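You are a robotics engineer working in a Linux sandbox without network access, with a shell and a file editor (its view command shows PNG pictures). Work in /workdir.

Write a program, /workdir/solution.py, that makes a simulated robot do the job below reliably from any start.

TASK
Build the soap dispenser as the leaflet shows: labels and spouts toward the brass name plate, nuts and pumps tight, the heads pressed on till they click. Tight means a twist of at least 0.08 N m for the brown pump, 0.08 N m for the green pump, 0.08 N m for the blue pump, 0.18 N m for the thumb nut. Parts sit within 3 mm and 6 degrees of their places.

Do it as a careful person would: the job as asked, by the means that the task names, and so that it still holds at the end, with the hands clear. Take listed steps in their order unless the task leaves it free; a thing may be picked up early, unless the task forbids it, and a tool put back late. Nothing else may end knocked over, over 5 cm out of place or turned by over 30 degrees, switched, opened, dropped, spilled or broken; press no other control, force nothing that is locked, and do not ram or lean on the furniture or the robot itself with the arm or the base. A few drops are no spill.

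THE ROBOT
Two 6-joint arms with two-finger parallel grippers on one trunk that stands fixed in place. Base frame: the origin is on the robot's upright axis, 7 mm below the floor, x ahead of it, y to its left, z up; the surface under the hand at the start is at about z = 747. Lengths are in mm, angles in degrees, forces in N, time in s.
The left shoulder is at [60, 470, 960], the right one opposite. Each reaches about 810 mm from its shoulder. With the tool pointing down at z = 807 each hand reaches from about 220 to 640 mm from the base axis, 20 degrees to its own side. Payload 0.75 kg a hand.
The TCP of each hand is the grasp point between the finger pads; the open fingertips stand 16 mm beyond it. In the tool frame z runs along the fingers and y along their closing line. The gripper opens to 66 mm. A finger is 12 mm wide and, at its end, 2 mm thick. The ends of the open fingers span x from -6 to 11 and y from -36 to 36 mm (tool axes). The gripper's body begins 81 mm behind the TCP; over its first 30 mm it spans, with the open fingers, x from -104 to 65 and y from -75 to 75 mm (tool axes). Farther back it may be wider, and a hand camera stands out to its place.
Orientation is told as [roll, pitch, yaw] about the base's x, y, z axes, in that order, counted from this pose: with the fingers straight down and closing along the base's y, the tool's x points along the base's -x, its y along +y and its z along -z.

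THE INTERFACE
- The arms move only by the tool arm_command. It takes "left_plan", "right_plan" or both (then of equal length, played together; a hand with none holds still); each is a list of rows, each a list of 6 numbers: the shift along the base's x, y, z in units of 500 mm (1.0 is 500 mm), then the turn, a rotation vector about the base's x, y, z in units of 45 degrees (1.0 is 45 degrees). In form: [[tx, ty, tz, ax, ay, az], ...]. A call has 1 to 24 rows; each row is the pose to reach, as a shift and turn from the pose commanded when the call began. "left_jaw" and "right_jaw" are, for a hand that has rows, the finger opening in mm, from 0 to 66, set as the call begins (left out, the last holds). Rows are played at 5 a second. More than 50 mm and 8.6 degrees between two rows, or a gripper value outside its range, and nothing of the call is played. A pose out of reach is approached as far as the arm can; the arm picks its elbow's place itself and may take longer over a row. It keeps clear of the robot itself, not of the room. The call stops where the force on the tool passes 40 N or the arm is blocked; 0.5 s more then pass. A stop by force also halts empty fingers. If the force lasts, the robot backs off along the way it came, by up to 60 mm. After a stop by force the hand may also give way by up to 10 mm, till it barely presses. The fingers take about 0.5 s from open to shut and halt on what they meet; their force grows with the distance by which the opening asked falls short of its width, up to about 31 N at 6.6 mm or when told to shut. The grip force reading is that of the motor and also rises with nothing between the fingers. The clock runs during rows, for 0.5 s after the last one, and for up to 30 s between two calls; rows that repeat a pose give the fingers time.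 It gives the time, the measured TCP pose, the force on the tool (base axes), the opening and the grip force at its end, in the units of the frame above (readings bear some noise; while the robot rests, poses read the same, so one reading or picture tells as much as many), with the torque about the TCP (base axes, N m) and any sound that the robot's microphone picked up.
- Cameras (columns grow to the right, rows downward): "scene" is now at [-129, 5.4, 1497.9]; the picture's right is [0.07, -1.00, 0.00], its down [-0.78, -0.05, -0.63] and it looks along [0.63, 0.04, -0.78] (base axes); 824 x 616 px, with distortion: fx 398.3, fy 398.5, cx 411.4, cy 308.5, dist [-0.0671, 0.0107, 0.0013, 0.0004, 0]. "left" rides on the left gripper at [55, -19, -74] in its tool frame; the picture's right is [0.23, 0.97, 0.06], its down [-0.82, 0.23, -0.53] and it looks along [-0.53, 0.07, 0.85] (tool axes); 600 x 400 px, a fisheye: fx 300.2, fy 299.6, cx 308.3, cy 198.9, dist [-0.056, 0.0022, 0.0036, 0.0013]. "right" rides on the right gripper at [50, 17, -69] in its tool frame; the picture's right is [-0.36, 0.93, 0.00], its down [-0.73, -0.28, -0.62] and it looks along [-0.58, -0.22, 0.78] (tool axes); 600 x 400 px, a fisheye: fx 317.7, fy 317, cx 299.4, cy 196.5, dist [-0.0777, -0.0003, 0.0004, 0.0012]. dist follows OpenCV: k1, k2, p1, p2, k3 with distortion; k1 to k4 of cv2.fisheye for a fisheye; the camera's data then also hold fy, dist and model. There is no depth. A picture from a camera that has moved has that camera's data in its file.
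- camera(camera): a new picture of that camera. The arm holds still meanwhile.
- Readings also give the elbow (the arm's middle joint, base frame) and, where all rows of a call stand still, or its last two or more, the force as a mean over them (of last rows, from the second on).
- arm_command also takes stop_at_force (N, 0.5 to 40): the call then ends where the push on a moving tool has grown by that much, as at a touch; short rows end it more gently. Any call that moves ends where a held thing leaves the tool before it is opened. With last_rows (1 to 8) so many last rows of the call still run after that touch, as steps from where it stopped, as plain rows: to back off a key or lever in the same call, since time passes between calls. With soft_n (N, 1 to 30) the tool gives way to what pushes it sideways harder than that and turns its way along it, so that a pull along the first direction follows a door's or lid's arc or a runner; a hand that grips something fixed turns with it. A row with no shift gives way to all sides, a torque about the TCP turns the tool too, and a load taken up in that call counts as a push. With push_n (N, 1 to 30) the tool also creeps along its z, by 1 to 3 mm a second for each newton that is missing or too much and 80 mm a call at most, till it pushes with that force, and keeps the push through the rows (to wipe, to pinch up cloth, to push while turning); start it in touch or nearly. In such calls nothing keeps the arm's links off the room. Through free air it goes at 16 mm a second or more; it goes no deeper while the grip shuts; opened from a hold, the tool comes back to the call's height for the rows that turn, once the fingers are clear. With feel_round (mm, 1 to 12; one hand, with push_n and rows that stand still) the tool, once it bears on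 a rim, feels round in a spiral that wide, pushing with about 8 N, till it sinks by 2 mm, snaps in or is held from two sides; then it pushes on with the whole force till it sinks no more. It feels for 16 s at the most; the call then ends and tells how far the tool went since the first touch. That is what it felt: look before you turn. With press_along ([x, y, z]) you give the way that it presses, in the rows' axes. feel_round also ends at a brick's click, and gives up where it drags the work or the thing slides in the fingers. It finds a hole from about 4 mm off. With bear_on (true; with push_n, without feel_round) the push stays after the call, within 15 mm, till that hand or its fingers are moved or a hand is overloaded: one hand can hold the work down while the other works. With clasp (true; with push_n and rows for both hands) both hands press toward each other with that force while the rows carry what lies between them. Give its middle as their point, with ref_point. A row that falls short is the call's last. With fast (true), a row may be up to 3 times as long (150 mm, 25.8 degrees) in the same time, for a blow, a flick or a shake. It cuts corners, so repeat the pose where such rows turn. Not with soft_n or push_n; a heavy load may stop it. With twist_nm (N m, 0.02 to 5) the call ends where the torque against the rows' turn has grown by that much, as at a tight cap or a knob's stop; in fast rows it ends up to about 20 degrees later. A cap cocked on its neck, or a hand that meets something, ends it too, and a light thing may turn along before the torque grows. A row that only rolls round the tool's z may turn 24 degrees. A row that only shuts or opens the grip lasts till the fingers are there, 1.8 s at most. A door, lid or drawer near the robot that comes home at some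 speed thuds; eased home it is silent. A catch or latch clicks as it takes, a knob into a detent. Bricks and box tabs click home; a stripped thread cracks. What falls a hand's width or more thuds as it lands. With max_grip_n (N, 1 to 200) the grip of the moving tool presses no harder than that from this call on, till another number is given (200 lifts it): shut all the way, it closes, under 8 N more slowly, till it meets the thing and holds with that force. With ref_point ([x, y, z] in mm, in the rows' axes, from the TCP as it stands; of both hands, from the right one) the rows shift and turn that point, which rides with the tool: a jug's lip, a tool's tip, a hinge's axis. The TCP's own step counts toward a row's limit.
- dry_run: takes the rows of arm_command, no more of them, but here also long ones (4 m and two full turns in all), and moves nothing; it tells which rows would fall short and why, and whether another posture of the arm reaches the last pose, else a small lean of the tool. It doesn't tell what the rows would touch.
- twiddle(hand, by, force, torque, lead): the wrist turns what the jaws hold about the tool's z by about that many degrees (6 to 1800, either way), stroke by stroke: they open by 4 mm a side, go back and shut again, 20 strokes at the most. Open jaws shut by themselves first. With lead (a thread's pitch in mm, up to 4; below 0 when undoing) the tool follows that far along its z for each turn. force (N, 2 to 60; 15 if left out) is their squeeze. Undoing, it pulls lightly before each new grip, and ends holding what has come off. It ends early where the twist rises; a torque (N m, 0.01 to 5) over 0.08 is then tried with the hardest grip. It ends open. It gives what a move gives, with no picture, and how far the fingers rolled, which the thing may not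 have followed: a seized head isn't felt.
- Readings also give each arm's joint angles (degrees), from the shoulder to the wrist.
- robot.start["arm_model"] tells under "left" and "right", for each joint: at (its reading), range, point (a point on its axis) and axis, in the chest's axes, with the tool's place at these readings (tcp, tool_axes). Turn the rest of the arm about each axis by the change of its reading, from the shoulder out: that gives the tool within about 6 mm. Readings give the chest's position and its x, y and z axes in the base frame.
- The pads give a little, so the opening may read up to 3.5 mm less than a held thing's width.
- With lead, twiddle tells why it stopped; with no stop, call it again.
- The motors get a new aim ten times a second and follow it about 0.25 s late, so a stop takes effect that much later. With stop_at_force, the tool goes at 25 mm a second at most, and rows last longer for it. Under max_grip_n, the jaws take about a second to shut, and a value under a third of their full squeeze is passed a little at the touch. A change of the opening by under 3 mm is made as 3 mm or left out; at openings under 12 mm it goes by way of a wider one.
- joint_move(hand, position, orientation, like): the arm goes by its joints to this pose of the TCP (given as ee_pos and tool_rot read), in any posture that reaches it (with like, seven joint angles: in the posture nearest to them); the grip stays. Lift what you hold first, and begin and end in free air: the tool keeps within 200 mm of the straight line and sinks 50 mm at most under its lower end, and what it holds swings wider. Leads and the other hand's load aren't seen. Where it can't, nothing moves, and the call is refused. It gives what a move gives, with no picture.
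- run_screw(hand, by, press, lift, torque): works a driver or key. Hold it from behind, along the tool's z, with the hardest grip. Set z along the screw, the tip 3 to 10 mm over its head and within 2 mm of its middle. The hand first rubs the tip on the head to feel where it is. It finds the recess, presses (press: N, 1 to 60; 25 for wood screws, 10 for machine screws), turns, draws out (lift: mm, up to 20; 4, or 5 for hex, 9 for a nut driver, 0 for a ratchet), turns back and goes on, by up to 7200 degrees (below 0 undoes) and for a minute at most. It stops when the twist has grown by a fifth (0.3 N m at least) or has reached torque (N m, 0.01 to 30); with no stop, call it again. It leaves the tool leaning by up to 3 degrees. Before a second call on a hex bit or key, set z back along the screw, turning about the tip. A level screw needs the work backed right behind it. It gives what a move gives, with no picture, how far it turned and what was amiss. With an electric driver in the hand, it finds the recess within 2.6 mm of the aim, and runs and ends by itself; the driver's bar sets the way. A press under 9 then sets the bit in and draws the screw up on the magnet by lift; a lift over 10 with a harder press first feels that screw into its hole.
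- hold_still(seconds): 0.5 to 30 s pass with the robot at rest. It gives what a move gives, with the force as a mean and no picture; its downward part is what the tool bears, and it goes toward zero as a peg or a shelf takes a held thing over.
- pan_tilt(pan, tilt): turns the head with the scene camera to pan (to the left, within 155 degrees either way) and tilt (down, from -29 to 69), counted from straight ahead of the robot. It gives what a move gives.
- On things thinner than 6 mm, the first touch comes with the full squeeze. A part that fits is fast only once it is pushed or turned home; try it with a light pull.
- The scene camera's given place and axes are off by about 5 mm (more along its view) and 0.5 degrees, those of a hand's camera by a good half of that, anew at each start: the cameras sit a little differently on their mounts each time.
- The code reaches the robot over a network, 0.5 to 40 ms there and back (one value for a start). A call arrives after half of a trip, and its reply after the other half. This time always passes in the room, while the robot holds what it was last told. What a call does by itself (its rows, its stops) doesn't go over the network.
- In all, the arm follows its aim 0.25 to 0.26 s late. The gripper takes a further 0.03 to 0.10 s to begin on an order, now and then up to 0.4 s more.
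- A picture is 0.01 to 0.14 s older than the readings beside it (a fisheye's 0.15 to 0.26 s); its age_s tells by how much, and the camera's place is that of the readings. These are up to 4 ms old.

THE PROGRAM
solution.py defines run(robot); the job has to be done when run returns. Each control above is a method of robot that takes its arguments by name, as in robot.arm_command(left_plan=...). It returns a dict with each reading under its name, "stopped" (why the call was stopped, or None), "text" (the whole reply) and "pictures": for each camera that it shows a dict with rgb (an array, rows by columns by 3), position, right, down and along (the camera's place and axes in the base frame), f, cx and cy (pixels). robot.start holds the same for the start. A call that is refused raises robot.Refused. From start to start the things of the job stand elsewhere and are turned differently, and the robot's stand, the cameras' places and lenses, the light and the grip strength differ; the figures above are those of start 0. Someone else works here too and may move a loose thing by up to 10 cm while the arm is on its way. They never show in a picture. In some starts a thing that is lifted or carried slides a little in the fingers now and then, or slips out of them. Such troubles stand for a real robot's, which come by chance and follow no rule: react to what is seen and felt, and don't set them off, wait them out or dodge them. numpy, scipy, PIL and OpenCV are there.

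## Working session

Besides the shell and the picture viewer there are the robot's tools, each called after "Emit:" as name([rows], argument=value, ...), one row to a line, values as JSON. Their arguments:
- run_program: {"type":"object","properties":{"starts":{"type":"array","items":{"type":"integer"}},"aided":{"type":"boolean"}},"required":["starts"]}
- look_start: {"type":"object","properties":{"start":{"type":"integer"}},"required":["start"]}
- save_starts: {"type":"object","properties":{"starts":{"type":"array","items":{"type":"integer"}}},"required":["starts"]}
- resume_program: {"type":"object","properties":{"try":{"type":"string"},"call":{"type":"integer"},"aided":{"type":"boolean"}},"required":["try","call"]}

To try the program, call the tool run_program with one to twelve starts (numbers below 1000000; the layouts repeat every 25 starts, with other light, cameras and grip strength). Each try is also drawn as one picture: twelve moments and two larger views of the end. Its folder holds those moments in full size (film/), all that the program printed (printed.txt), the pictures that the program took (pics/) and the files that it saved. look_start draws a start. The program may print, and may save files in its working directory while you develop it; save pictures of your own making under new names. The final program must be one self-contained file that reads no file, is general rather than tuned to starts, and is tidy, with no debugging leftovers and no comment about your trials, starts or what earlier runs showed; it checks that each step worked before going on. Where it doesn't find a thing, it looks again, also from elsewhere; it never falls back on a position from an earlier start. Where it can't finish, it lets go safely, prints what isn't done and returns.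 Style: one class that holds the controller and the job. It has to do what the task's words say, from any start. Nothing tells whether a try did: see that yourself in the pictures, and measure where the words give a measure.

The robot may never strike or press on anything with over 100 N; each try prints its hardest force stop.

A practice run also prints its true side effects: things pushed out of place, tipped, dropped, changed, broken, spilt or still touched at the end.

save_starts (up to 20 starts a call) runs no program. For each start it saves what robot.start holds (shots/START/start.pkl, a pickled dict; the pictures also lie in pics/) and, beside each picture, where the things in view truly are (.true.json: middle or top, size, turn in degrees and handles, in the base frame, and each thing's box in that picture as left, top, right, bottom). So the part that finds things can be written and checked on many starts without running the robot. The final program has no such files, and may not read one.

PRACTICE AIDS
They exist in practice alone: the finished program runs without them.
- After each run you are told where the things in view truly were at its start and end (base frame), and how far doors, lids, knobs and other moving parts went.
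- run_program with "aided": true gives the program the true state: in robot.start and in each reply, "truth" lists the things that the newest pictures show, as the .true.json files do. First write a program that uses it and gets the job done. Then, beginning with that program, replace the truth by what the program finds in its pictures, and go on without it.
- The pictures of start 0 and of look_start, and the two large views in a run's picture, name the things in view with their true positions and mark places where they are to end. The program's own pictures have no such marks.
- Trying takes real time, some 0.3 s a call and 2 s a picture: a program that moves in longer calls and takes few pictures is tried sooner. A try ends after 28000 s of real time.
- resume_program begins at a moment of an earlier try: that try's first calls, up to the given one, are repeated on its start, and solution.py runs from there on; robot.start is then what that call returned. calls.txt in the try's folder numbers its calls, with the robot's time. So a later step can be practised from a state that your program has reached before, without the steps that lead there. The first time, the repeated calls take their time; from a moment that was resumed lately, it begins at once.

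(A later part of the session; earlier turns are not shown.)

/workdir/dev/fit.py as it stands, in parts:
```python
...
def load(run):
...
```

```bash
cd /workdir; cat dev/util.py dev/t8.py dev/rob.py; ls runs dev
```

```text
import sys; sys.path.insert(0,'/workdir')
from main import *
import pickle,json,os,glob,time
np.set_printoptions(precision=2,suppress=True,linewidth=200)
def rtool(o,h):
    T=shift(o[h+'_ee_pos']); T[:3,:3]=Rotation.from_euler('xyz',o[h+'_tool_rot'],degrees=True).as_matrix(); return T@DOWN
def kind_of(n):
    for k,v in [('base','base'),('bottle','bottle'),('lock','bar'),('nut','nut'),('head','head'),('stand','stand'),('pump','pump'),('rest','rest'),('leaflet','leaflet')]:
        if k in n: return v
def colour_of(n): return {'brown':BROWN,'green':GREEN,'blue':BLUE}.get(n.split()[0])
def true_pose(t,yaw=None):
    k=kind_of(t['name']); c=np.array(t['centre']); z=c[2]-t['size'][2]/2; yaw=t['yaw'] if yaw is None else yaw
    if k=='pump' and t['tilt']>45: return shift(c)@turn(Z,yaw)@turn(Y,90)@shift(Z*31)
    if k=='pump': return shift(c+Z*31)
    return shift([c[0],c[1],z])@turn(Z,yaw)@shift(Y*11.5*(k=='head'))
def shot_truth(i):
    out={}
    for c in ['scene','left','right']:
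        for t in json.load(open(f'/workdir/shots/{i}/pics/000_{c}.true.json'))['things']:
            if kind_of(t['name']): out[(t['name'],tuple(t['centre']))]=t
    return list(out.values())
def shape_of(t):
    k=kind_of(t['name']); c=colour_of(t['name'])
    return dict(base=make_base,bar=make_bar,stand=make_stand,nut=make_nut,bottle=lambda:make_bottle(c),pump=lambda:make_pump(c),head=lambda:make_head(c),leaflet=make_leaflet)[k]()
PAL=np.array([(150,190,210),(255,255,255),(255,0,255),(110,80,80),(0,0,0),(0,255,255),(0,140,255),(0,0,180),(0,180,0),(255,60,0)],np.uint8)
def paintmap(v):
    im=PAL[np.where(v.paints[TABLE]>0,0,v.paints.argmax(0))]; im[(v.paints[BROWN]>0)&(v.paints[WOOD]>0)]=(80,80,255); im[v.paints.max(0)<=0]=(128,128,128); return im
def overlay(d,v,S=1.5,gamma=.75):
    im=cv2.resize((255*(v.image[...,::-1]/255)**gamma).astype(np.uint8),None,fx=S,fy=S,interpolation=cv2.INTER_CUBIC)
    for t in d.known():
        P=d.pose(t); b=visible(v,t.shape,P,d.screens(v,t))
        if not len(b.edges): continue
        uv=trace(v,b.edges,P)[1]
        for p in uv: cv2.circle(im,tuple(((p+.5)*S*16-8).astype(int)),12,(0,0,255) if t.doubted else (0,255,255),-1,cv2.LINE_AA,4)
        cv2.putText(im,f'{t.fit:.2f}',tuple((uv.min(0)*S).astype(int)),0,.4,(255,0,255))
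    return im
def compare(d,truth,shiftz=True):
    out=[]; E=[]
    for t in d.things:
        c=[u for u in truth if kind_of(u['name'])==t.kind and (t.kind=='nut' or colour_of(u['name']) in(None,t.paint))]
        if not c: continue
        if not t.found: out.append(f'{t.name}:MISSING'); continue
        P=d.pose(t); c.sort(key=lambda u:length(np.array(u['centre'])-P[:3,3])); u=c[0]
        if t.kind=='pump': e=np.r_[carry(P,-31*Z)-u['centre'],0]
        elif t.kind=='leaflet': e=np.r_[carry(P,[0,96.5,132.5])-u['centre'],(heading(P[:3,0])-u['yaw']+180)%360-180]
        else:
            g=gap(P,true_pose(u)); m={'nut':1e-9,'bar':180,'stand':180}.get(t.kind,360); e=np.r_[g[:3],(g[5]+m/2)%m-m/2]
        E.append((t,e))
    med=np.median([e[:3] for t,e in E],0) if E else 0
    return out,med,[(t,e-np.r_[med,0]) for t,e in E]
from util import *
class Fake:
    def camera(s,camera): return s.next
    def hold_still(s): return s.next
class D(Dispenser):
    def note(s,w,t,p,*a): print('   ',w,t.name,p[:3,3].round(),np.round(a,2))
L=pickle.load(open(f'../runs/{sys.argv[1]}/log.pkl','rb')); r=Fake(); r.start=L[0][2]; d=D(r); ims=[]; n=0
truth=list({(t['name'],tuple(t['centre'])):t for x in L for t in x[2].get('truth',[]) if kind_of(t['name'])}.values())
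pics=[(k['camera'],o,l) for nm,k,o,l in L if nm=='camera']
sel=[pics[0]]+pics[8:14]+pics[41:47]
for c,o,l in sel:
    r.next=l; d.call('hold_still'); r.next=o; t0=time.time()
    v=d.look({'scene':None,'left':d.arms[0],'right':d.arms[1]}[c])
    print(c,round(time.time()-t0,2),' '.join(f'{t.fit:.2f}' for t in d.things),d.arms[0].bias,d.arms[1].bias,d.table.pose[2,3].round(1)); ims.append(cv2.resize(overlay(d,v),(750,500)))
    if c=='scene': cv2.imwrite('../v/b.png',overlay(d,v,3)[300:1300,400:2200])
m,med,E=compare(d,truth); print(m,med)
for t,e in E: print(t.name,e,t.votes)
for a in d.arms: print(gap(a.root.pose,a.shoulder),a.camera.pose[:3,3])
cv2.imwrite('../v/a.png',np.vstack([np.hstack(ims[1:3]),np.hstack(ims[7:9])]))
from geo import *
import time,pickle
SH={'left':np.array([60,470,960.]),'right':np.array([60,-470,960.])}
class X:
    def __init__(s,robot):
        s.r=robot; s.last=robot.start; s.log=[('start',{},robot.start,robot.start)]
    def call(s,name,**k):
        o=getattr(s.r,name)(**k)
        if 'left_ee_pos' in o: s.last=o
        s.log.append((name,k,o,s.last))
        return o
    def pose(s,h): return tool(s.last,h)
    def rows(s,h,ds,jaw=None,**k):
        k[h+'_plan']=[[float(a) for a in np.r_[np.array(d[:3])/500,np.array(d[3:])/45]] for d in ds]
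        if jaw is not None: k[h+'_jaw']=float(jaw)
        return s.call('arm_command',**k)
    def go(s,h,T,jaw=None,it=1,v=30,**k):
        for _ in range(it):
            d=gap(T,s.pose(h))
            n=int(min(24,max(1,np.ceil(np.linalg.norm(d[:3])/v),np.ceil(np.linalg.norm(d[3:])/7))))
            o=s.rows(h,[d*(i+1)/n for i in range(n)],jaw,**k)
        return o
    def pic(s,c): return s.call('camera',camera=c)['pictures'][c]
    def save(s): pickle.dump(s.log,open('log.pkl','wb'))
def look(h,target,dist,tilt,spin,side=0):
    """tool pose whose camera looks roughly at target; tilt outward, spin about tool z"""
    d=np.array(target[:2])-SH[h][:2]; az=np.degrees(np.arctan2(d[1],d[0]))
    R=turn(EZ*az)@turn(EX*side)@turn(-EY*tilt)@DOWN@turn(-EZ*spin)
    ax=R@unit([-.3,0,.95]); eye=np.array(target)-ax*dist
    return frame(eye-R@[52,0,-72],R)
from kin import Chain,J6
def ik(ch,T,q):
    q=np.array(q,float)
    for _ in range(20):
        F,P,A=ch.fk(q); J=np.r_[np.radians(np.cross(A,F[:3,3]-P)).T,A.T]; e=gap(T,F); q+=np.clip(np.linalg.solve(J,e),-15,15)
        if abs(e).max()<1e-3: break
    return q
class Servo:
    def __init__(s,x,h,gain=1.):
        s.x=x; s.h=h; s.ch=Chain(x.r.start,h); s.u=np.zeros(6); s.gain=gain
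    def Q(s): return ik(s.ch,s.x.pose(s.h),np.array(s.x.last[s.h+'_joint angles'])[J6])
    def band(s,q):
        g=s.ch.grav(q); return s.gain*np.array([.1,.05+.09*abs(g[1]),.35,.22,.25,.08]),np.array([0,-.2*g[1],0,0,0,0])
    def go(s,T,v=30,jaw=None,**k):
        T0=s.x.pose(s.h); d=gap(T,T0); n=int(min(23,max(1,np.ceil(np.linalg.norm(d[:3])/v),np.ceil(np.linalg.norm(d[3:])/6))))
        q=q0=s.Q(); u=s.u.copy(); b0,c0=s.band(q); C0=s.ch.fk(q+b0*u+c0)[0]; ds=[]
        for i in range(n):
            q1=ik(s.ch,nudge(T0,d*(i+1)/n),q); u=np.where(abs(q1-q)>.06,np.sign(q1-q),u*.7); q=q1; b,c=s.band(q); ds.append(gap(s.ch.fk(q+b*u+c)[0],C0))
        o=s.x.rows(s.h,ds+ds[-1:],jaw,**k)
        s.u=np.clip(u+(q-s.Q())/b,-1,1)
        return o
dev:
__pycache__
ba.py
ba_g.py
cams.pkl
col.pkl
col.py
col2.py
ff.py
fin.json
fin_out.json
fit.py
fr.py
geo.py
kin.py
kin2.py
models.py
par.json
rob.py
shotcams.pkl
t1.py
t2.py
t3.py
t4.py
t5.py
t6.py
t7.py
t8.py
t9.py
util.py

runs:
002_start1
004_start1
005_start17
005_start4
006_start10
007_start10
007_start36
008_start10
009_start4
010_start4
011_start4
```

```bash
cd /workdir; cat tab.py; python tab.py; cat shots/0/pics/000_scene.true.json | head -c 3500
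```

```text
import json,glob,pickle,numpy as np
def things(i):
    out={}
    for c in ['scene','left','right']:
        for t in json.load(open(f'shots/{i}/pics/000_{c}.true.json'))['things']:
            out[(t['name'],tuple(t['centre']))]=t
    return list(out.values())
if __name__=='__main__':
  for i in range(28):
    T=things(i)
    s=pickle.load(open(f'shots/{i}/start.pkl','rb'))
    print(i, 'n',len(T),'cam',s['pictures']['scene']['position'],s['pictures']['scene']['f'],s['head pan, tilt'], 'L',s['left_ee_pos'],'R',s['right_ee_pos'])
    print('   ','; '.join(f"{t['name'].replace('pump','p').replace('bottle','b').replace('dispenser ','')} {t['centre'][0]:.0f},{t['centre'][1]:.0f} y{t['yaw']:.0f}"+(f" T{t['tilt']}" if t['tilt'] not in (0,90) else '') for t in T), 'z',T[0]['foot_top_z'][0])
0 n 16 cam [-129.     5.4 1497.9] 398.3 [3.9, 51.1] L [424.8, 342.2, 1071.1] R [397.2, -122.8, 970.0]
    base 348,108 y-5; brown b 417,459 y147; green b 421,290 y-147; blue b 572,447 y-36; lock bar 282,335 y100; brown p 465,-198 y-68; brown p head 305,-47 y-154; green p 419,-451 y-59; green p head 502,-112 y89; blue p 446,5 y-32; blue p head 374,-153 y-75; thumb nut 256,-210 y-4; thumb nut 597,-96 y-38; p stand 560,-246 y-70; bar rest 284,331 y-79; leaflet 654,155 y-82 z 747.0
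1 n 15 cam [-132.6    4.2 1493.2] 404.9 [3.2, 54.7] L [381.4, 169.0, 969.4] R [322.8, -141.2, 994.7]
    base 466,64 y-70; brown b 481,271 y21; green b 567,326 y-4; blue b 404,238 y-84; lock bar 429,439 y-128; brown p 387,-229 y-54; brown p head 569,-76 y-70; green p 674,-150 y-59; green p head 567,153 y-30; blue p 487,-336 y-50; blue p head 671,77 y-10; thumb nut 601,67 y-65; thumb nut 325,10 y-88; bar rest 424,436 y-114; p stand 616,-226 y-88 z 745.0
2 n 15 cam [-132.9   -2.8 1492.8] 499.2 [-2.1, 55.0] L [340.8, 86.4, 992.4] R [325.4, -135.9, 1032.1]
    base 396,54 y172; brown b 643,50 y-112; green b 574,253 y-53; blue b 630,445 y14; lock bar 276,311 y-104; brown p 620,-64 y-165; brown p head 361,-94 y-59; green p 369,-188 y-122; green p head 449,-111 y-173; blue p 701,-313 y113; blue p head 514,-198 y94; thumb nut 425,-367 y139; thumb nut 504,-310 y-92; bar rest 275,308 y-83; p stand 638,-287 y-86 z 741.0
3 n 15 cam [-131.4    4.5 1494.6] 409.3 [3.3, 53.5] L [353.1, 223.6, 1068.2] R [333.2, -115.2, 1008.2]
    base 519,157 y-46; brown b 613,536 y-20; green b 311,187 y-31; blue b 364,337 y-178; lock bar 281,422 y86; brown p 415,-75 y-147; brown p head 358,-180 y175; green p 351,39 y-152; green p head 289,-70 y157; blue p 602,-246 y154; blue p head 320,-287 y40; thumb nut 518,-378 y-156; thumb nut 300,102 y-160; p stand 538,-112 y-117; bar rest 283,416 y-87 z 731.0
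4 n 16 cam [-134.8   15.5 1492.4] 385.4 [12.2, 55.3] L [330.0, 124.5, 1021.2] R [327.3, -130.2, 1016.1]
    base 355,68 y6; brown b 396,344 y18; green b 338,438 y-62; blue b 497,348 y143; lock bar 317,257 y113; brown p 601,-203 y-94; brown p head 372,-318 y83; green p 350,-43 y161; green p head 480,-380 y-99; blue p 466,-285 y-7; blue p head 552,-56 y-166; thumb nut 346,-174 y49; thumb nut 228,199 y70; bar rest 321,256 y-83; p stand 550,-161 y-32; leaflet 728,102 y-78 z 748.0
5 n 15 cam [-139.3    2.9 1485.8] 488.8 [2.4, 60.6] L [342.0, 84.0, 1024.4] R [325.5, -135.2, 1007.7]
    base 439,4 y-100; brown b 477,389 y-15; green b 529,202 y-147; blue b 680,416 y-132; lock bar 341,364 y96; brown p 422,-394 y180; brown p head 243,-340 y-173; green p 566,-340 y75; green p head 535,10 y-142; blue p 525,-379 y-32; blue p head 289,-126 y42; thumb nut 285,60 y15; thumb nut 600,81 y-177; p stand 444,-298 y-70; bar rest 341,359 y-84 z 731.0
6 n 16 cam [-134.7   16.2 1492.6] 474.3 [12.6, 55.1] L [334.1, 114.0, 990.1] R [315.5, -159.1, 1043.9]
    base 461,60 y-96; brown b 456,310 y151; green b 269,164 y140; blue b 307,82 y139; lock bar 328,327 y-81; brown p 518,-288 y-145; brown p head 309,-74 y-147; green p 257,-247 y118; green p head 439,-117 y-166; blue p 662,-320 y-136; blue p head 377,-298 y12; thumb nut 280,12 y90; thumb nut 347,-161 y-51; bar rest 323,324 y-91; p stand 561,-273 y-66; leaflet 713,189 y-87 z 740.0
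7 n 15 cam [-1.3190e+02 -4.0000e-01  1.4939e+03] 430.5 [-0.4, 54.1] L [345.7, 67.8, 1032.8] R [334.5, -250.3, 1065.7]
    base 543,-98 y120; brown b 291,-90 y-151; green b 584,334 y-74; blue b 486,326 y19; lock bar 302,187 y101; brown p 273,-302 y83; brown p head 436,-288 y-137; green p 501,-266 y43; green p head 390,-566 y-55; blue p 315,-257 y-113; blue p head 329,-532 y90; thumb nut 370,-81 y75; thumb nut 371,-242 y6; bar rest 303,182 y-77; p stand 541,-446 y-39 z 730.0
8 n 15 cam [-126.9   -6.4 1501. ] 444.5 [-4.5, 48.8] L [343.9, 73.5, 1019.1] R [307.1, -175.3, 1097.9]
    base 486,-59 y64; brown b 493,192 y-149; green b 553,468 y-26; blue b 453,457 y-110; lock bar 295,250 y-104; brown p 428,-510 y134; brown p head 344,-127 y28; green p 500,-500 y-14; green p head 367,-303 y-107; blue p 620,-461 y69; blue p head 276,-22 y125; thumb nut 313,-389 y-168; thumb nut 333,-208 y-26; bar rest 299,251 y-117; p stand 521,-355 y-68 z 750.0
9 n 15 cam [-1.3940e+02  1.4000e+00  1.4857e+03] 388.1 [1.2, 60.7] L [334.0, 251.7, 1066.6] R [343.8, -77.3, 1038.0]
    base 459,173 y160; brown b 530,461 y79; green b 373,319 y58; blue b 469,302 y97; lock bar 277,366 y80; brown p 344,89 y-59; brown p head 263,-306 y-68; green p 447,-381 y-81; green p head 309,-15 y52; blue p 549,22 y-146; blue p head 297,-98 y-127; thumb nut 404,-70 y137; thumb nut 230,161 y24; bar rest 281,368 y-104; p stand 544,-248 y-34 z 745.0
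10 n 16 cam [-141.3   12.6 1484.9] 418.7 [10.8, 61.3] L [365.7, 665.9, 1032.7] R [389.0, -258.6, 1011.0]
    base 439,-3 y-114; brown b 325,539 y49; green b 428,308 y-149; blue b 527,260 y-101; lock bar 237,299 y-79; brown p 603,152 y-128; brown p head 468,-281 y-4; green p 457,-175 y39; green p head 423,-373 y156; blue p 356,-284 y80; blue p head 577,5 y-160; thumb nut 568,-114 y-45; thumb nut 310,-127 y-13; p stand 605,-283 y-105; green tea carton 217,945 y-74; coffee spoon 109,896 y-78 z 737.0
11 n 16 cam [-125.9  -23.3 1507.6] 461.2 [-16.0, 44.3] L [394.6, 470.7, 1024.6] R [395.2, -428.2, 1029.9]
    base 427,-187 y-95; brown b 558,-97 y-100; green b 537,150 y27; blue b 555,42 y0; lock bar 394,188 y-104; brown p 497,-606 y-115; brown p head 225,-386 y114; green p 539,-512 y-92; green p head 220,-510 y-143; blue p 328,-438 y64; blue p head 572,-183 y-107; thumb nut 325,-87 y41; thumb nut 350,-130 y104; p stand 420,-507 y-106; bar rest 397,192 y-124; coffee spoon 510,756 y-104 z 746.0
12 n 14 cam [-130.1    1.7 1496.2] 424.6 [1.3, 52.4] L [268.8, 106.0, 1061.7] R [263.7, -115.5, 1081.7]
    base 523,13 y-139; brown b 454,315 y131; green b 477,214 y100; blue b 529,496 y164; lock bar 334,279 y-108; brown p 470,-361 y-136; brown p head 645,-198 y-145; green p 291,-77 y-127; green p head 668,-254 y-124; blue p head 405,136 y-117; thumb nut 363,-469 y-169; thumb nut 346,-82 y87; bar rest 336,282 y-95; p stand 526,-302 y-103 z 740.0
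13 n 16 cam [-135.6   -3.4 1489.8] 484.5 [-2.7, 57.3] L [343.3, 76.4, 972.5] R [391.0, -240.9, 1021.0]
    base 460,57 y10; brown b 525,184 y177; green b 420,382 y-120; blue b 523,277 y-96; lock bar 289,245 y-80; brown p 729,-207 y6; brown p head 535,-380 y127; green p 692,-381 y129; green p head 308,-105 y-125; blue p 578,-296 y-20; blue p head 416,-254 y89; thumb nut 333,-368 y175; thumb nut 406,-113 y-115; bar rest 292,246 y-91; p stand 658,-226 y-51; leaflet 758,167 y-71 z 750.0
14 n 15 cam [-127.6   26.9 1506.6] 485.5 [18.7, 44.9] L [315.6, 159.2, 1083.6] R [333.3, -114.7, 1030.6]
    base 500,146 y-95; brown b 524,345 y85; green b 600,183 y-126; blue b 595,376 y79; lock bar 325,423 y106; brown p 500,-78 y-112; brown p head 345,-110 y55; green p 647,69 y-66; green p head 301,88 y77; blue p 403,0 y-46; blue p head 438,-98 y-176; thumb nut 273,-38 y-133; thumb nut 302,-195 y-38; p stand 528,-178 y-94; bar rest 324,421 y-100 z 739.0
15 n 15 cam [-139.    -3.2 1486.1] 336.8 [-2.7, 60.4] L [279.9, 70.6, 1046.8] R [408.1, -241.9, 1025.9]
    base 521,-6 y39; brown b 509,308 y26; green b 558,166 y-127; blue b 624,336 y-12; lock bar 331,279 y-41; brown p 609,-171 y-33; brown p head 463,-314 y38; green p 406,-449 y-105; green p head 377,-200 y152; blue p 648,-439 y-79; blue p head 367,-350 y72; thumb nut 585,-471 y-152; thumb nut 305,84 y147; p stand 611,-294 y-70; bar rest 334,274 y-60 z 740.0
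16 n 15 cam [-1.3010e+02  2.0000e-01  1.4962e+03] 404.2 [0.2, 52.4] L [340.2, 90.7, 1002.3] R [323.3, -140.2, 1035.2]
    base 446,85 y-172; brown b 771,318 y67; green b 569,339 y128; blue b 687,230 y-17; lock bar 454,380 y117; brown p 553,-80 y33; brown p head 361,-187 y153; green p 536,-165 y81; green p head 355,-85 y-39; blue p 369,-321 y-162; blue p head 260,-154 y-44; thumb nut 387,187 y24; thumb nut 308,-35 y-16; p stand 495,-243 y-97; bar rest 453,382 y-81 z 745.0
17 n 16 cam [-1.3790e+02  3.0000e-01  1.4871e+03] 383.5 [0.3, 59.5] L [346.6, 62.3, 1030.5] R [397.7, -264.9, 1019.6]
    base 380,-64 y-95; brown b 300,396 y17; green b 379,119 y50; blue b 395,282 y-97; lock bar 263,206 y-93; brown p 286,-55 y-143; brown p head 265,18 y-175; green p 310,-314 y-73; green p head 472,-492 y56; blue p 497,-169 y78; blue p head 272,-189 y-154; thumb nut 205,-163 y162; thumb nut 301,-395 y6; p stand 503,-335 y-77; bar rest 265,205 y-81; leaflet 690,-18 y-89 z 739.0
18 n 16 cam [-142.3  -10.7 1483.7] 409.6 [-9.4, 62.4] L [347.8, 55.6, 1002.3] R [405.1, -302.4, 1008.8]
    base 425,1 y-101; brown b 307,-72 y134; green b 449,209 y-89; blue b 520,191 y147; lock bar 320,217 y-105; brown p 290,-457 y52; brown p head 320,-139 y114; green p 440,-565 y-142; green p head 241,-51 y172; blue p 525,-376 y36; blue p head 378,-474 y-142; thumb nut 299,-295 y-8; thumb nut 616,-444 y13; p stand 487,-385 y-92; bar rest 320,217 y-96; leaflet 754,-101 y-88 z 742.0
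19 n 15 cam [-122.5    6.7 1508.3] 412.1 [4.5, 43.8] L [337.4, 103.0, 1046.4] R [364.1, -251.0, 1074.7]
    base 448,-1 y-13; brown b 331,215 y179; green b 395,99 y96; blue b 624,392 y-64; lock bar 446,333 y90; brown p 597,-376 y16; brown p head 287,-383 y41; green p 495,-301 y-179; green p head 613,67 y-69; blue p 306,-214 y76; blue p head 462,151 y-93; thumb nut 398,-235 y106; thumb nut 355,-131 y47; p stand 539,-256 y-81; bar rest 441,332 y-92 z 734.0
20 n 16 cam [-125.8   18.4 1505.6] 351.1 [12.8, 45.6] L [420.9, 305.6, 1010.8] R [279.9, -68.5, 1038.0]
    base 418,103 y-60; brown b 489,168 y39; green b 427,406 y-28; blue b 242,230 y-81; lock bar 281,435 y80; brown p 385,-144 y-42; brown p head 560,142 y-148; green p 516,-281 y-71; green p head 272,84 y-56; blue p 382,-64 y9; blue p head 339,20 y-171; thumb nut 469,-112 y34; thumb nut 564,68 y155; bar rest 281,441 y-110; leaflet 755,264 y-79; p stand 616,-109 y-80 z 738.0
21 n 15 cam [-131.     2.9 1495. ] 493.3 [2.2, 53.2] L [348.9, 43.4, 991.6] R [391.4, -283.3, 1080.7]
    base 482,9 y-89; brown b 527,200 y123; green b 552,434 y-133; blue b 284,245 y137; lock bar 415,311 y-98; brown p 668,-30 y73; brown p head 505,-253 y-93; green p 411,-202 y155; green p head 407,-335 y-140; blue p 344,-255 y-33; blue p head 705,-386 y138; thumb nut 533,-351 y170; thumb nut 481,-364 y-119; bar rest 410,314 y-102; p stand 628,-230 y-57 z 745.0
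22 n 15 cam [-133.8   10.6 1492.5] 484.0 [8.3, 55.2] L [310.4, 169.2, 1056.2] R [344.5, -69.3, 964.5]
    base 533,42 y-166; brown b 524,378 y29; green b 617,163 y170; blue b 555,248 y-63; lock bar 320,221 y-91; brown p 703,-267 y-150; brown p head 357,-75 y-163; green p 570,-91 y-107; green p head 657,231 y-9; blue p 372,-173 y-177; blue p head 519,-363 y-37; thumb nut 529,-260 y75; thumb nut 478,232 y116; bar rest 315,221 y-83; p stand 602,-161 y-36 z 742.0
23 n 15 cam [-135.1    3.2 1490.3] 464.6 [2.6, 56.9] L [388.1, 151.8, 963.3] R [361.9, -207.4, 1049.7]
    base 538,32 y-96; brown b 572,293 y-148; green b 686,559 y-113; blue b 604,409 y25; lock bar 430,260 y80; brown p 571,-392 y-75; brown p head 449,-92 y-57; green p 630,-5 y61; green p head 444,-6 y-141; blue p 329,-311 y-73; blue p head 358,-97 y26; thumb nut 498,-266 y-72; thumb nut 348,-219 y-72; bar rest 435,262 y-98; p stand 680,-220 y-155 z 740.0
24 n 15 cam [-124.8  -13.5 1505.6] 407.0 [-9.3, 45.6] L [350.2, 29.0, 957.2] R [420.5, -389.0, 1082.1]
    base 405,-22 y-154; brown b 561,62 y-148; green b 573,343 y140; blue b 661,163 y174; lock bar 408,216 y-65; brown p 260,-245 y91; brown p head 401,-115 y114; green p 545,-371 y71; green p head 345,-470 y-1; blue p 272,-355 y152; blue p head 452,-419 y25; thumb nut 327,163 y-53; thumb nut 406,-297 y47; bar rest 412,216 y-82; p stand 569,-314 y-91 z 735.0
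25 n 16 cam [-1.2920e+02 -9.0000e-01  1.4974e+03] 499.3 [-0.7, 51.5] L [361.8, 296.5, 1086.4] R [283.2, -51.5, 1043.3]
    base 348,108 y-5; brown b 417,459 y147; green b 421,290 y-147; blue b 572,447 y-36; lock bar 282,335 y100; brown p 465,-198 y-68; brown p head 305,-47 y-154; green p 419,-451 y-59; green p head 502,-112 y89; blue p 446,5 y-32; blue p head 374,-153 y-75; thumb nut 256,-210 y-4; thumb nut 597,-96 y-38; bar rest 284,331 y-79; leaflet 654,155 y-82; p stand 560,-246 y-70 z 747.0
26 n 15 cam [-138.2   -1.9 1486.9] 390.4 [-1.6, 59.7] L [322.1, 145.8, 1060.8] R [315.7, -158.3, 1083.5]
    base 466,64 y-70; brown b 481,271 y21; green b 567,325 y-4; blue b 404,238 y-84; lock bar 429,439 y-128; brown p 387,-229 y-54; brown p head 568,-76 y-70; green p 674,-150 y-59; green p head 568,152 y-30; blue p 487,-336 y-50; blue p head 671,77 y-10; thumb nut 601,67 y-65; thumb nut 325,10 y-88; p stand 616,-226 y-88; bar rest 425,436 y-114 z 745.0
27 n 15 cam [-122.2   -8.9 1509.1] 360.8 [-6.0, 43.2] L [264.9, 113.8, 1064.3] R [316.1, -156.3, 1044.1]
    base 396,54 y172; brown b 643,50 y-112; green b 574,253 y-53; blue b 630,445 y14; lock bar 276,311 y-104; brown p 620,-64 y-165; brown p head 361,-94 y-59; green p 369,-188 y-122; green p head 449,-111 y-173; blue p 701,-313 y113; blue p head 514,-198 y94; thumb nut 425,-367 y139; thumb nut 504,-310 y-92; bar rest 275,308 y-83; p stand 638,-287 y-86 z 741.0
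{"time_s": 0.0, "things": [{"name": "dispenser base", "centre": [348.0, 108.0, 808.0], "size": [270.0, 78.0, 122.0], "yaw": -5.0, "tilt": 0, "foot_top_z": [747.0, 868.0], "box": [346, 276, 406, 407]}, {"name": "brown bottle", "centre": [417.0, 459.0, 808.0], "size": [48.0, 48.0, 122.0], "yaw": 147.0, "tilt": 0, "foot_top_z": [747.0, 869.0], "box": [211, 281, 251, 329]}, {"name": "green bottle", "centre": [421.0, 290.0, 808.0], "size": [48.0, 48.0, 122.0], "yaw": -147.0, "tilt": 0, "foot_top_z": [747.0, 869.0], "box": [286, 284, 319, 332]}, {"name": "blue bottle", "centre": [572.0, 447.0, 808.0], "size": [48.0, 48.0, 122.0], "yaw": -36.0, "tilt": 0, "foot_top_z": [747.0, 869.0], "box": [240, 234, 274, 280]}, {"name": "lock bar", "centre": [282.0, 335.0, 764.0], "size": [264.0, 40.0, 6.0], "yaw": 100.0, "tilt": 0, "foot_top_z": [761.0, 767.0], "box": [205, 353, 332, 382]}, {"name": "brown pump", "centre": [465.0, -198.0, 763.0], "size": [32.0, 32.0, 134.0], "yaw": -68.0, "tilt": 90, "foot_top_z": [747.0, 779.0], "box": [487, 307, 539, 326]}, {"name": "brown pump head", "centre": [305.0, -47.0, 757.0], "size": [25.0, 48.0, 20.0], "yaw": -154.0, "tilt": 0, "foot_top_z": [747.0, 767.0], "box": [438, 362, 460, 377]}, {"name": "green pump", "centre": [419.0, -451.0, 763.0], "size": [32.0, 32.0, 134.0], "yaw": -59.0, "tilt": 90, "foot_top_z": [747.0, 779.0], "box": [603, 324, 645, 351]}, {"name": "green pump head", "centre": [502.0, -112.0, 757.0], "size": [25.0, 48.0, 20.0], "yaw": 89.0, "tilt": 0, "foot_top_z": [747.0, 767.0], "box": [471, 292, 482, 312]}, {"name": "blue pump", "centre": [446.0, 5.0, 763.0], "size": [32.0, 32.0, 134.0], "yaw": -32.0, "tilt": 90, "foot_top_z": [747.0, 779.0], "box": [410, 298, 444, 335]}, {"name": "blue pump head", "centre": [374.0, -153.0, 757.0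], "size": [25.0, 48.0, 20.0], "yaw": -75.0, "tilt": 0, "foot_top_z": [747.0, 767.0], "box": [489, 336, 503, 356]}, {"name": "thumb nut", "centre": [256.0, -210.0, 755.0], "size": [26.0, 26.0, 16.0], "yaw": -4.0, "tilt": 0, "foot_top_z": [747.0, 763.0], "box": [520, 389, 535, 404]}, {"name": "thumb nut", "centre": [597.0, -96.0, 755.0], "size": [26.0, 26.0, 16.0], "yaw": -38.0, "tilt": 0, "foot_top_z": [747.0, 763.0], "box": [463, 269, 473, 280]}, {"name": "pump stand", "centre": [560.0, -246.0, 802.0], "size": [206.0, 90.0, 110.0], "yaw": -70.0, "tilt": 0, "foot_top_z": [747.0, 857.0], "box": [483, 245, 579, 311]}, {"name": "bar rest", "centre": [284.0, 331.0, 754.0], "size": [172.0, 70.0, 14.0], "yaw": -79.0, "tilt": 0, "foot_top_z": [747.0, 761.0], "box": [229, 350, 314, 390]}, {"name": "leaflet", "centre": [654.0, 155.0, 879.0], "size": [420.0, 193.0, 265.0], "yaw": -82.0, "tilt": 0, "foot_top_z": [747.0, 1012.0], "box": [275, 153, 459, 286]}]}
```

View /workdir/start0/pics/000_scene.png

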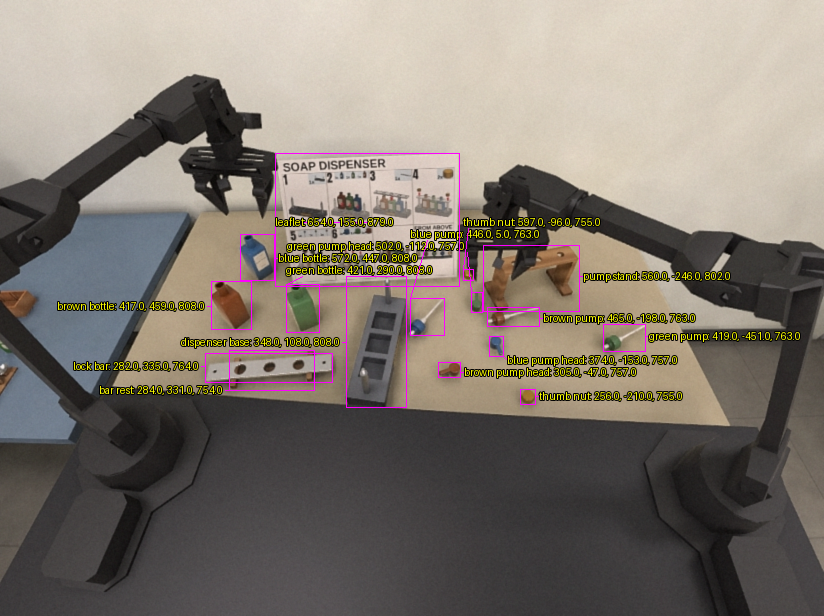

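```bash
cd /workdir; for r in 009_start4 010_start4 011_start4; do echo == $r; head -c 2200 runs/$r/printed.txt; echo; done; cat solution.py; ls runs/011_start4; head -5 runs/011_start4/calls.txt
```

```text
== 009_start4
[-0.11 -0.52  0.58  0.02 -0.14 -0.19] None [-8.3, 9.5, -1.6] 34.1
[-0.05 -0.49 -0.09 -0.05  0.12  0.05] None [0.0, -0.8, 0.0] 34.1
[ 0.28  0.51 -1.32  0.02  0.01  0.17] None [4.5, -5.1, -0.2] 34.1
[ -2.33   5.58 -12.91   1.28   1.1    0.03] None [10.6, -12.0, -16.8] 12.4
[ -9.86  14.59 -49.58   4.43   3.41  -0.49] None [13.1, -14.7, -28.4] 12.4
t: 24.6
left_ee_pos: [376.9, 89.4, 780.8]
left_tool_rot: [-5.0, 4.1, -81.6]
left_force: [13.1, -14.8, -28.6]
left_mean force: [13.11, -15.39, -28.79]
left_wrist_torque: [-0.11, -0.68, -0.08]
left_opening: 12.4
left_grasp_force: 33.3
left_joint angles: [49.4, 45.6, 0.0, 74.1, 2.2, 66.6, -33.1]
left_e
[-19.13   8.69 -46.78   3.43   4.38  -1.86] None [10.1, -10.1, -27.9] 12.4
[ 0.37 -1.33  3.07 -0.38 -0.51 -0.07] None [8.1, -6.7, -19.7] 12.1
[ 1.53 -2.29  5.87 -0.57 -0.39  0.07] None [4.9, -5.5, 1.3] 34.1

== 010_start4

== 011_start4

import sys; sys.path.insert(0,'/workdir/dev')
from rob import *
def run(robot):
    x=X(robot)
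    x.go('right',frame([250,-520,1050],rpy(0,0,0)))
    s=Servo(x,'left',.7)
    T=frame([330,10,930],rpy(0,0,-50))
    s.go(T); s.go(T)
    r=Servo(x,'right',.7)
    def path(q1):
        q0=r.Q(); n=int(np.ceil(abs(q1-q0).max()/40))
        for i in range(n): r.go(r.ch.fk(q0+(q1-q0)*(i+1)/n)[0])
    path(np.array([20,-20,125,0,30,0.]))
    path(np.array([58,-25,140,0,15,0.]))
    x.pic('right')
    for yaw,jaw in ((-25,66),(65,66),(65,20),(-115,20),(-205,20),(-25,0)):
        T=frame([330,10,930],rpy(0,0,yaw)); s.go(T,jaw=jaw); s.go(T); s.go(T); x.pic('right'); x.pic('scene')
    x.save()
calls.txt
film
film.png
log.pkl
pics
printed.txt
solution.py
1 3.5 s arm_command
2 6.0 s arm_command
3 6.9 s arm_command
4 8.6 s arm_command
5 10.4 s arm_command
```

```bash
cd /workdir; cat runs/009_start4/solution.py; ls runs/009_start4; cat runs/009_start4/calls.txt | tail -12; python - <<'E'
import pickle
L=pickle.load(open('runs/009_start4/log.pkl','rb'))
for n,k,o,l in L:
    b=[t for t in o.get('truth',[]) if 'base' in t['name']]
    print(n,o.get('left_ee_pos'),o.get('left_force'),b[0]['centre'] if b else None,b[0]['yaw'] if b else None)
E
```

```text
import sys; sys.path.insert(0,'/workdir/dev')
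from rob import *
OFF={'left':np.array([1.26,0.15,-0.24,-2.58,-0.46,-0.67])}
def run(robot):
    x=X(robot); h='left'; s=Servo(x,h,.7)
    x.go('right',frame([250,-520,1050],rpy(0,0,0)))
    def go(T,it=1,**k):
        Tr=s.ch.fk(ik(s.ch,T,s.Q())-OFF[h])[0]
        for i in range(it): o=s.go(Tr,**k)
        print(gap(x.pose(h),Tr),o['stopped'],o[h+'_force'],o[h+'_opening'])
    R=rpy(0,0,6-90)
    p=np.array([355+31,68+3,0.])
    go(frame(p+[0,0,920],R),2,jaw=34); go(frame(p+[0,0,815],R),3); x.pic(h)
    go(frame(p+[0,0,778],R),2,v=10); x.pic(h)
    x.rows(h,[np.zeros(6)]*4,jaw=0); x.pic(h)
    go(frame(p+[0,0,790],R),2,v=5); x.pic(h); x.pic('scene')
    go(frame(p+[0,0,830],R),2,v=8); x.pic(h); x.pic('scene')
    o=x.call('hold_still',seconds=2); print(o['text'][:300])
    R2=rpy(0,0,6-90+35)
    go(frame(p+[60,50,830],R2),2,v=10); x.pic(h)
    go(frame(p+[60,50,778],R2),2,v=8); x.pic(h)
    x.rows(h,[np.zeros(6)]*4,jaw=34)
    go(frame(p+[60,50,920],R2),2,v=15); x.pic(h); x.pic('scene')
    x.save()
calls.txt
film
film.png
log.pkl
pics
printed.txt
solution.py
21 24.6 s hold_still
22 25.5 s arm_command
23 28.1 s arm_command
24 28.1 s camera
25 29.4 s arm_command
26 30.3 s arm_command
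27 30.4 s camera
28 31.9 s arm_command
29 34.4 s arm_command
30 35.3 s arm_command
31 35.4 s camera
32 35.4 s camera
start [330.0, 124.5, 1021.2] [0.4, 0.9, 1.1] None None
arm_command [330.0, 124.5, 1021.2] [-1.5, 0.9, 0.2] None None
arm_command [385.1, 74.1, 920.5] [-7.7, 8.9, -0.6] None None
arm_command [386.2, 73.9, 920.9] [-8.3, 9.5, -1.6] None None
arm_command [387.8, 73.3, 817.8] [-0.2, -1.3, 3.5] None None
arm_command [387.0, 74.2, 815.3] [1.7, -0.4, 2.9] None None
arm_command [386.8, 74.4, 815.3] [0.0, -0.8, 0.0] None None
camera None None None None
arm_command [387.7, 75.0, 777.7] [0.9, -0.5, 3.3] None None
arm_command [387.4, 75.6, 777.1] [4.5, -5.1, -0.2] None None
camera None None None None
arm_command [387.5, 76.0, 777.1] [2.9, -2.5, -0.9] None None
camera None None None None
arm_command [385.5, 79.7, 777.4] [3.9, -3.6, -10.0] None None
arm_command [384.7, 80.6, 777.5] [10.6, -12.0, -16.8] None None
camera None None None None
camera None None None None
arm_command [378.5, 87.2, 779.7] [-0.4, 0.1, -4.7] None None
arm_command [376.9, 89.4, 780.8] [13.1, -14.7, -28.4] None None
camera None None None None
camera None None None None
hold_still [376.9, 89.4, 780.8] [13.1, -14.8, -28.6] None None
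arm_command [384.7, 96.4, 780.1] [-1.9, 5.5, -4.6] None None
arm_command [427.1, 133.6, 783.6] [10.1, -10.1, -27.9] None None
camera None None None None
arm_command [446.1, 122.2, 782.5] [11.7, -10.1, -20.1] None None
arm_command [446.9, 123.9, 781.5] [8.1, -6.7, -19.7] None None
camera None None None None
arm_command [452.0, 119.8, 799.4] [0.2, -1.3, -4.6] None None
arm_command [448.7, 120.7, 928.5] [0.9, -0.5, -4.8] None None
arm_command [447.4, 122.2, 926.2] [4.9, -5.5, 1.3] None None
camera None None None None
camera None None None None
```

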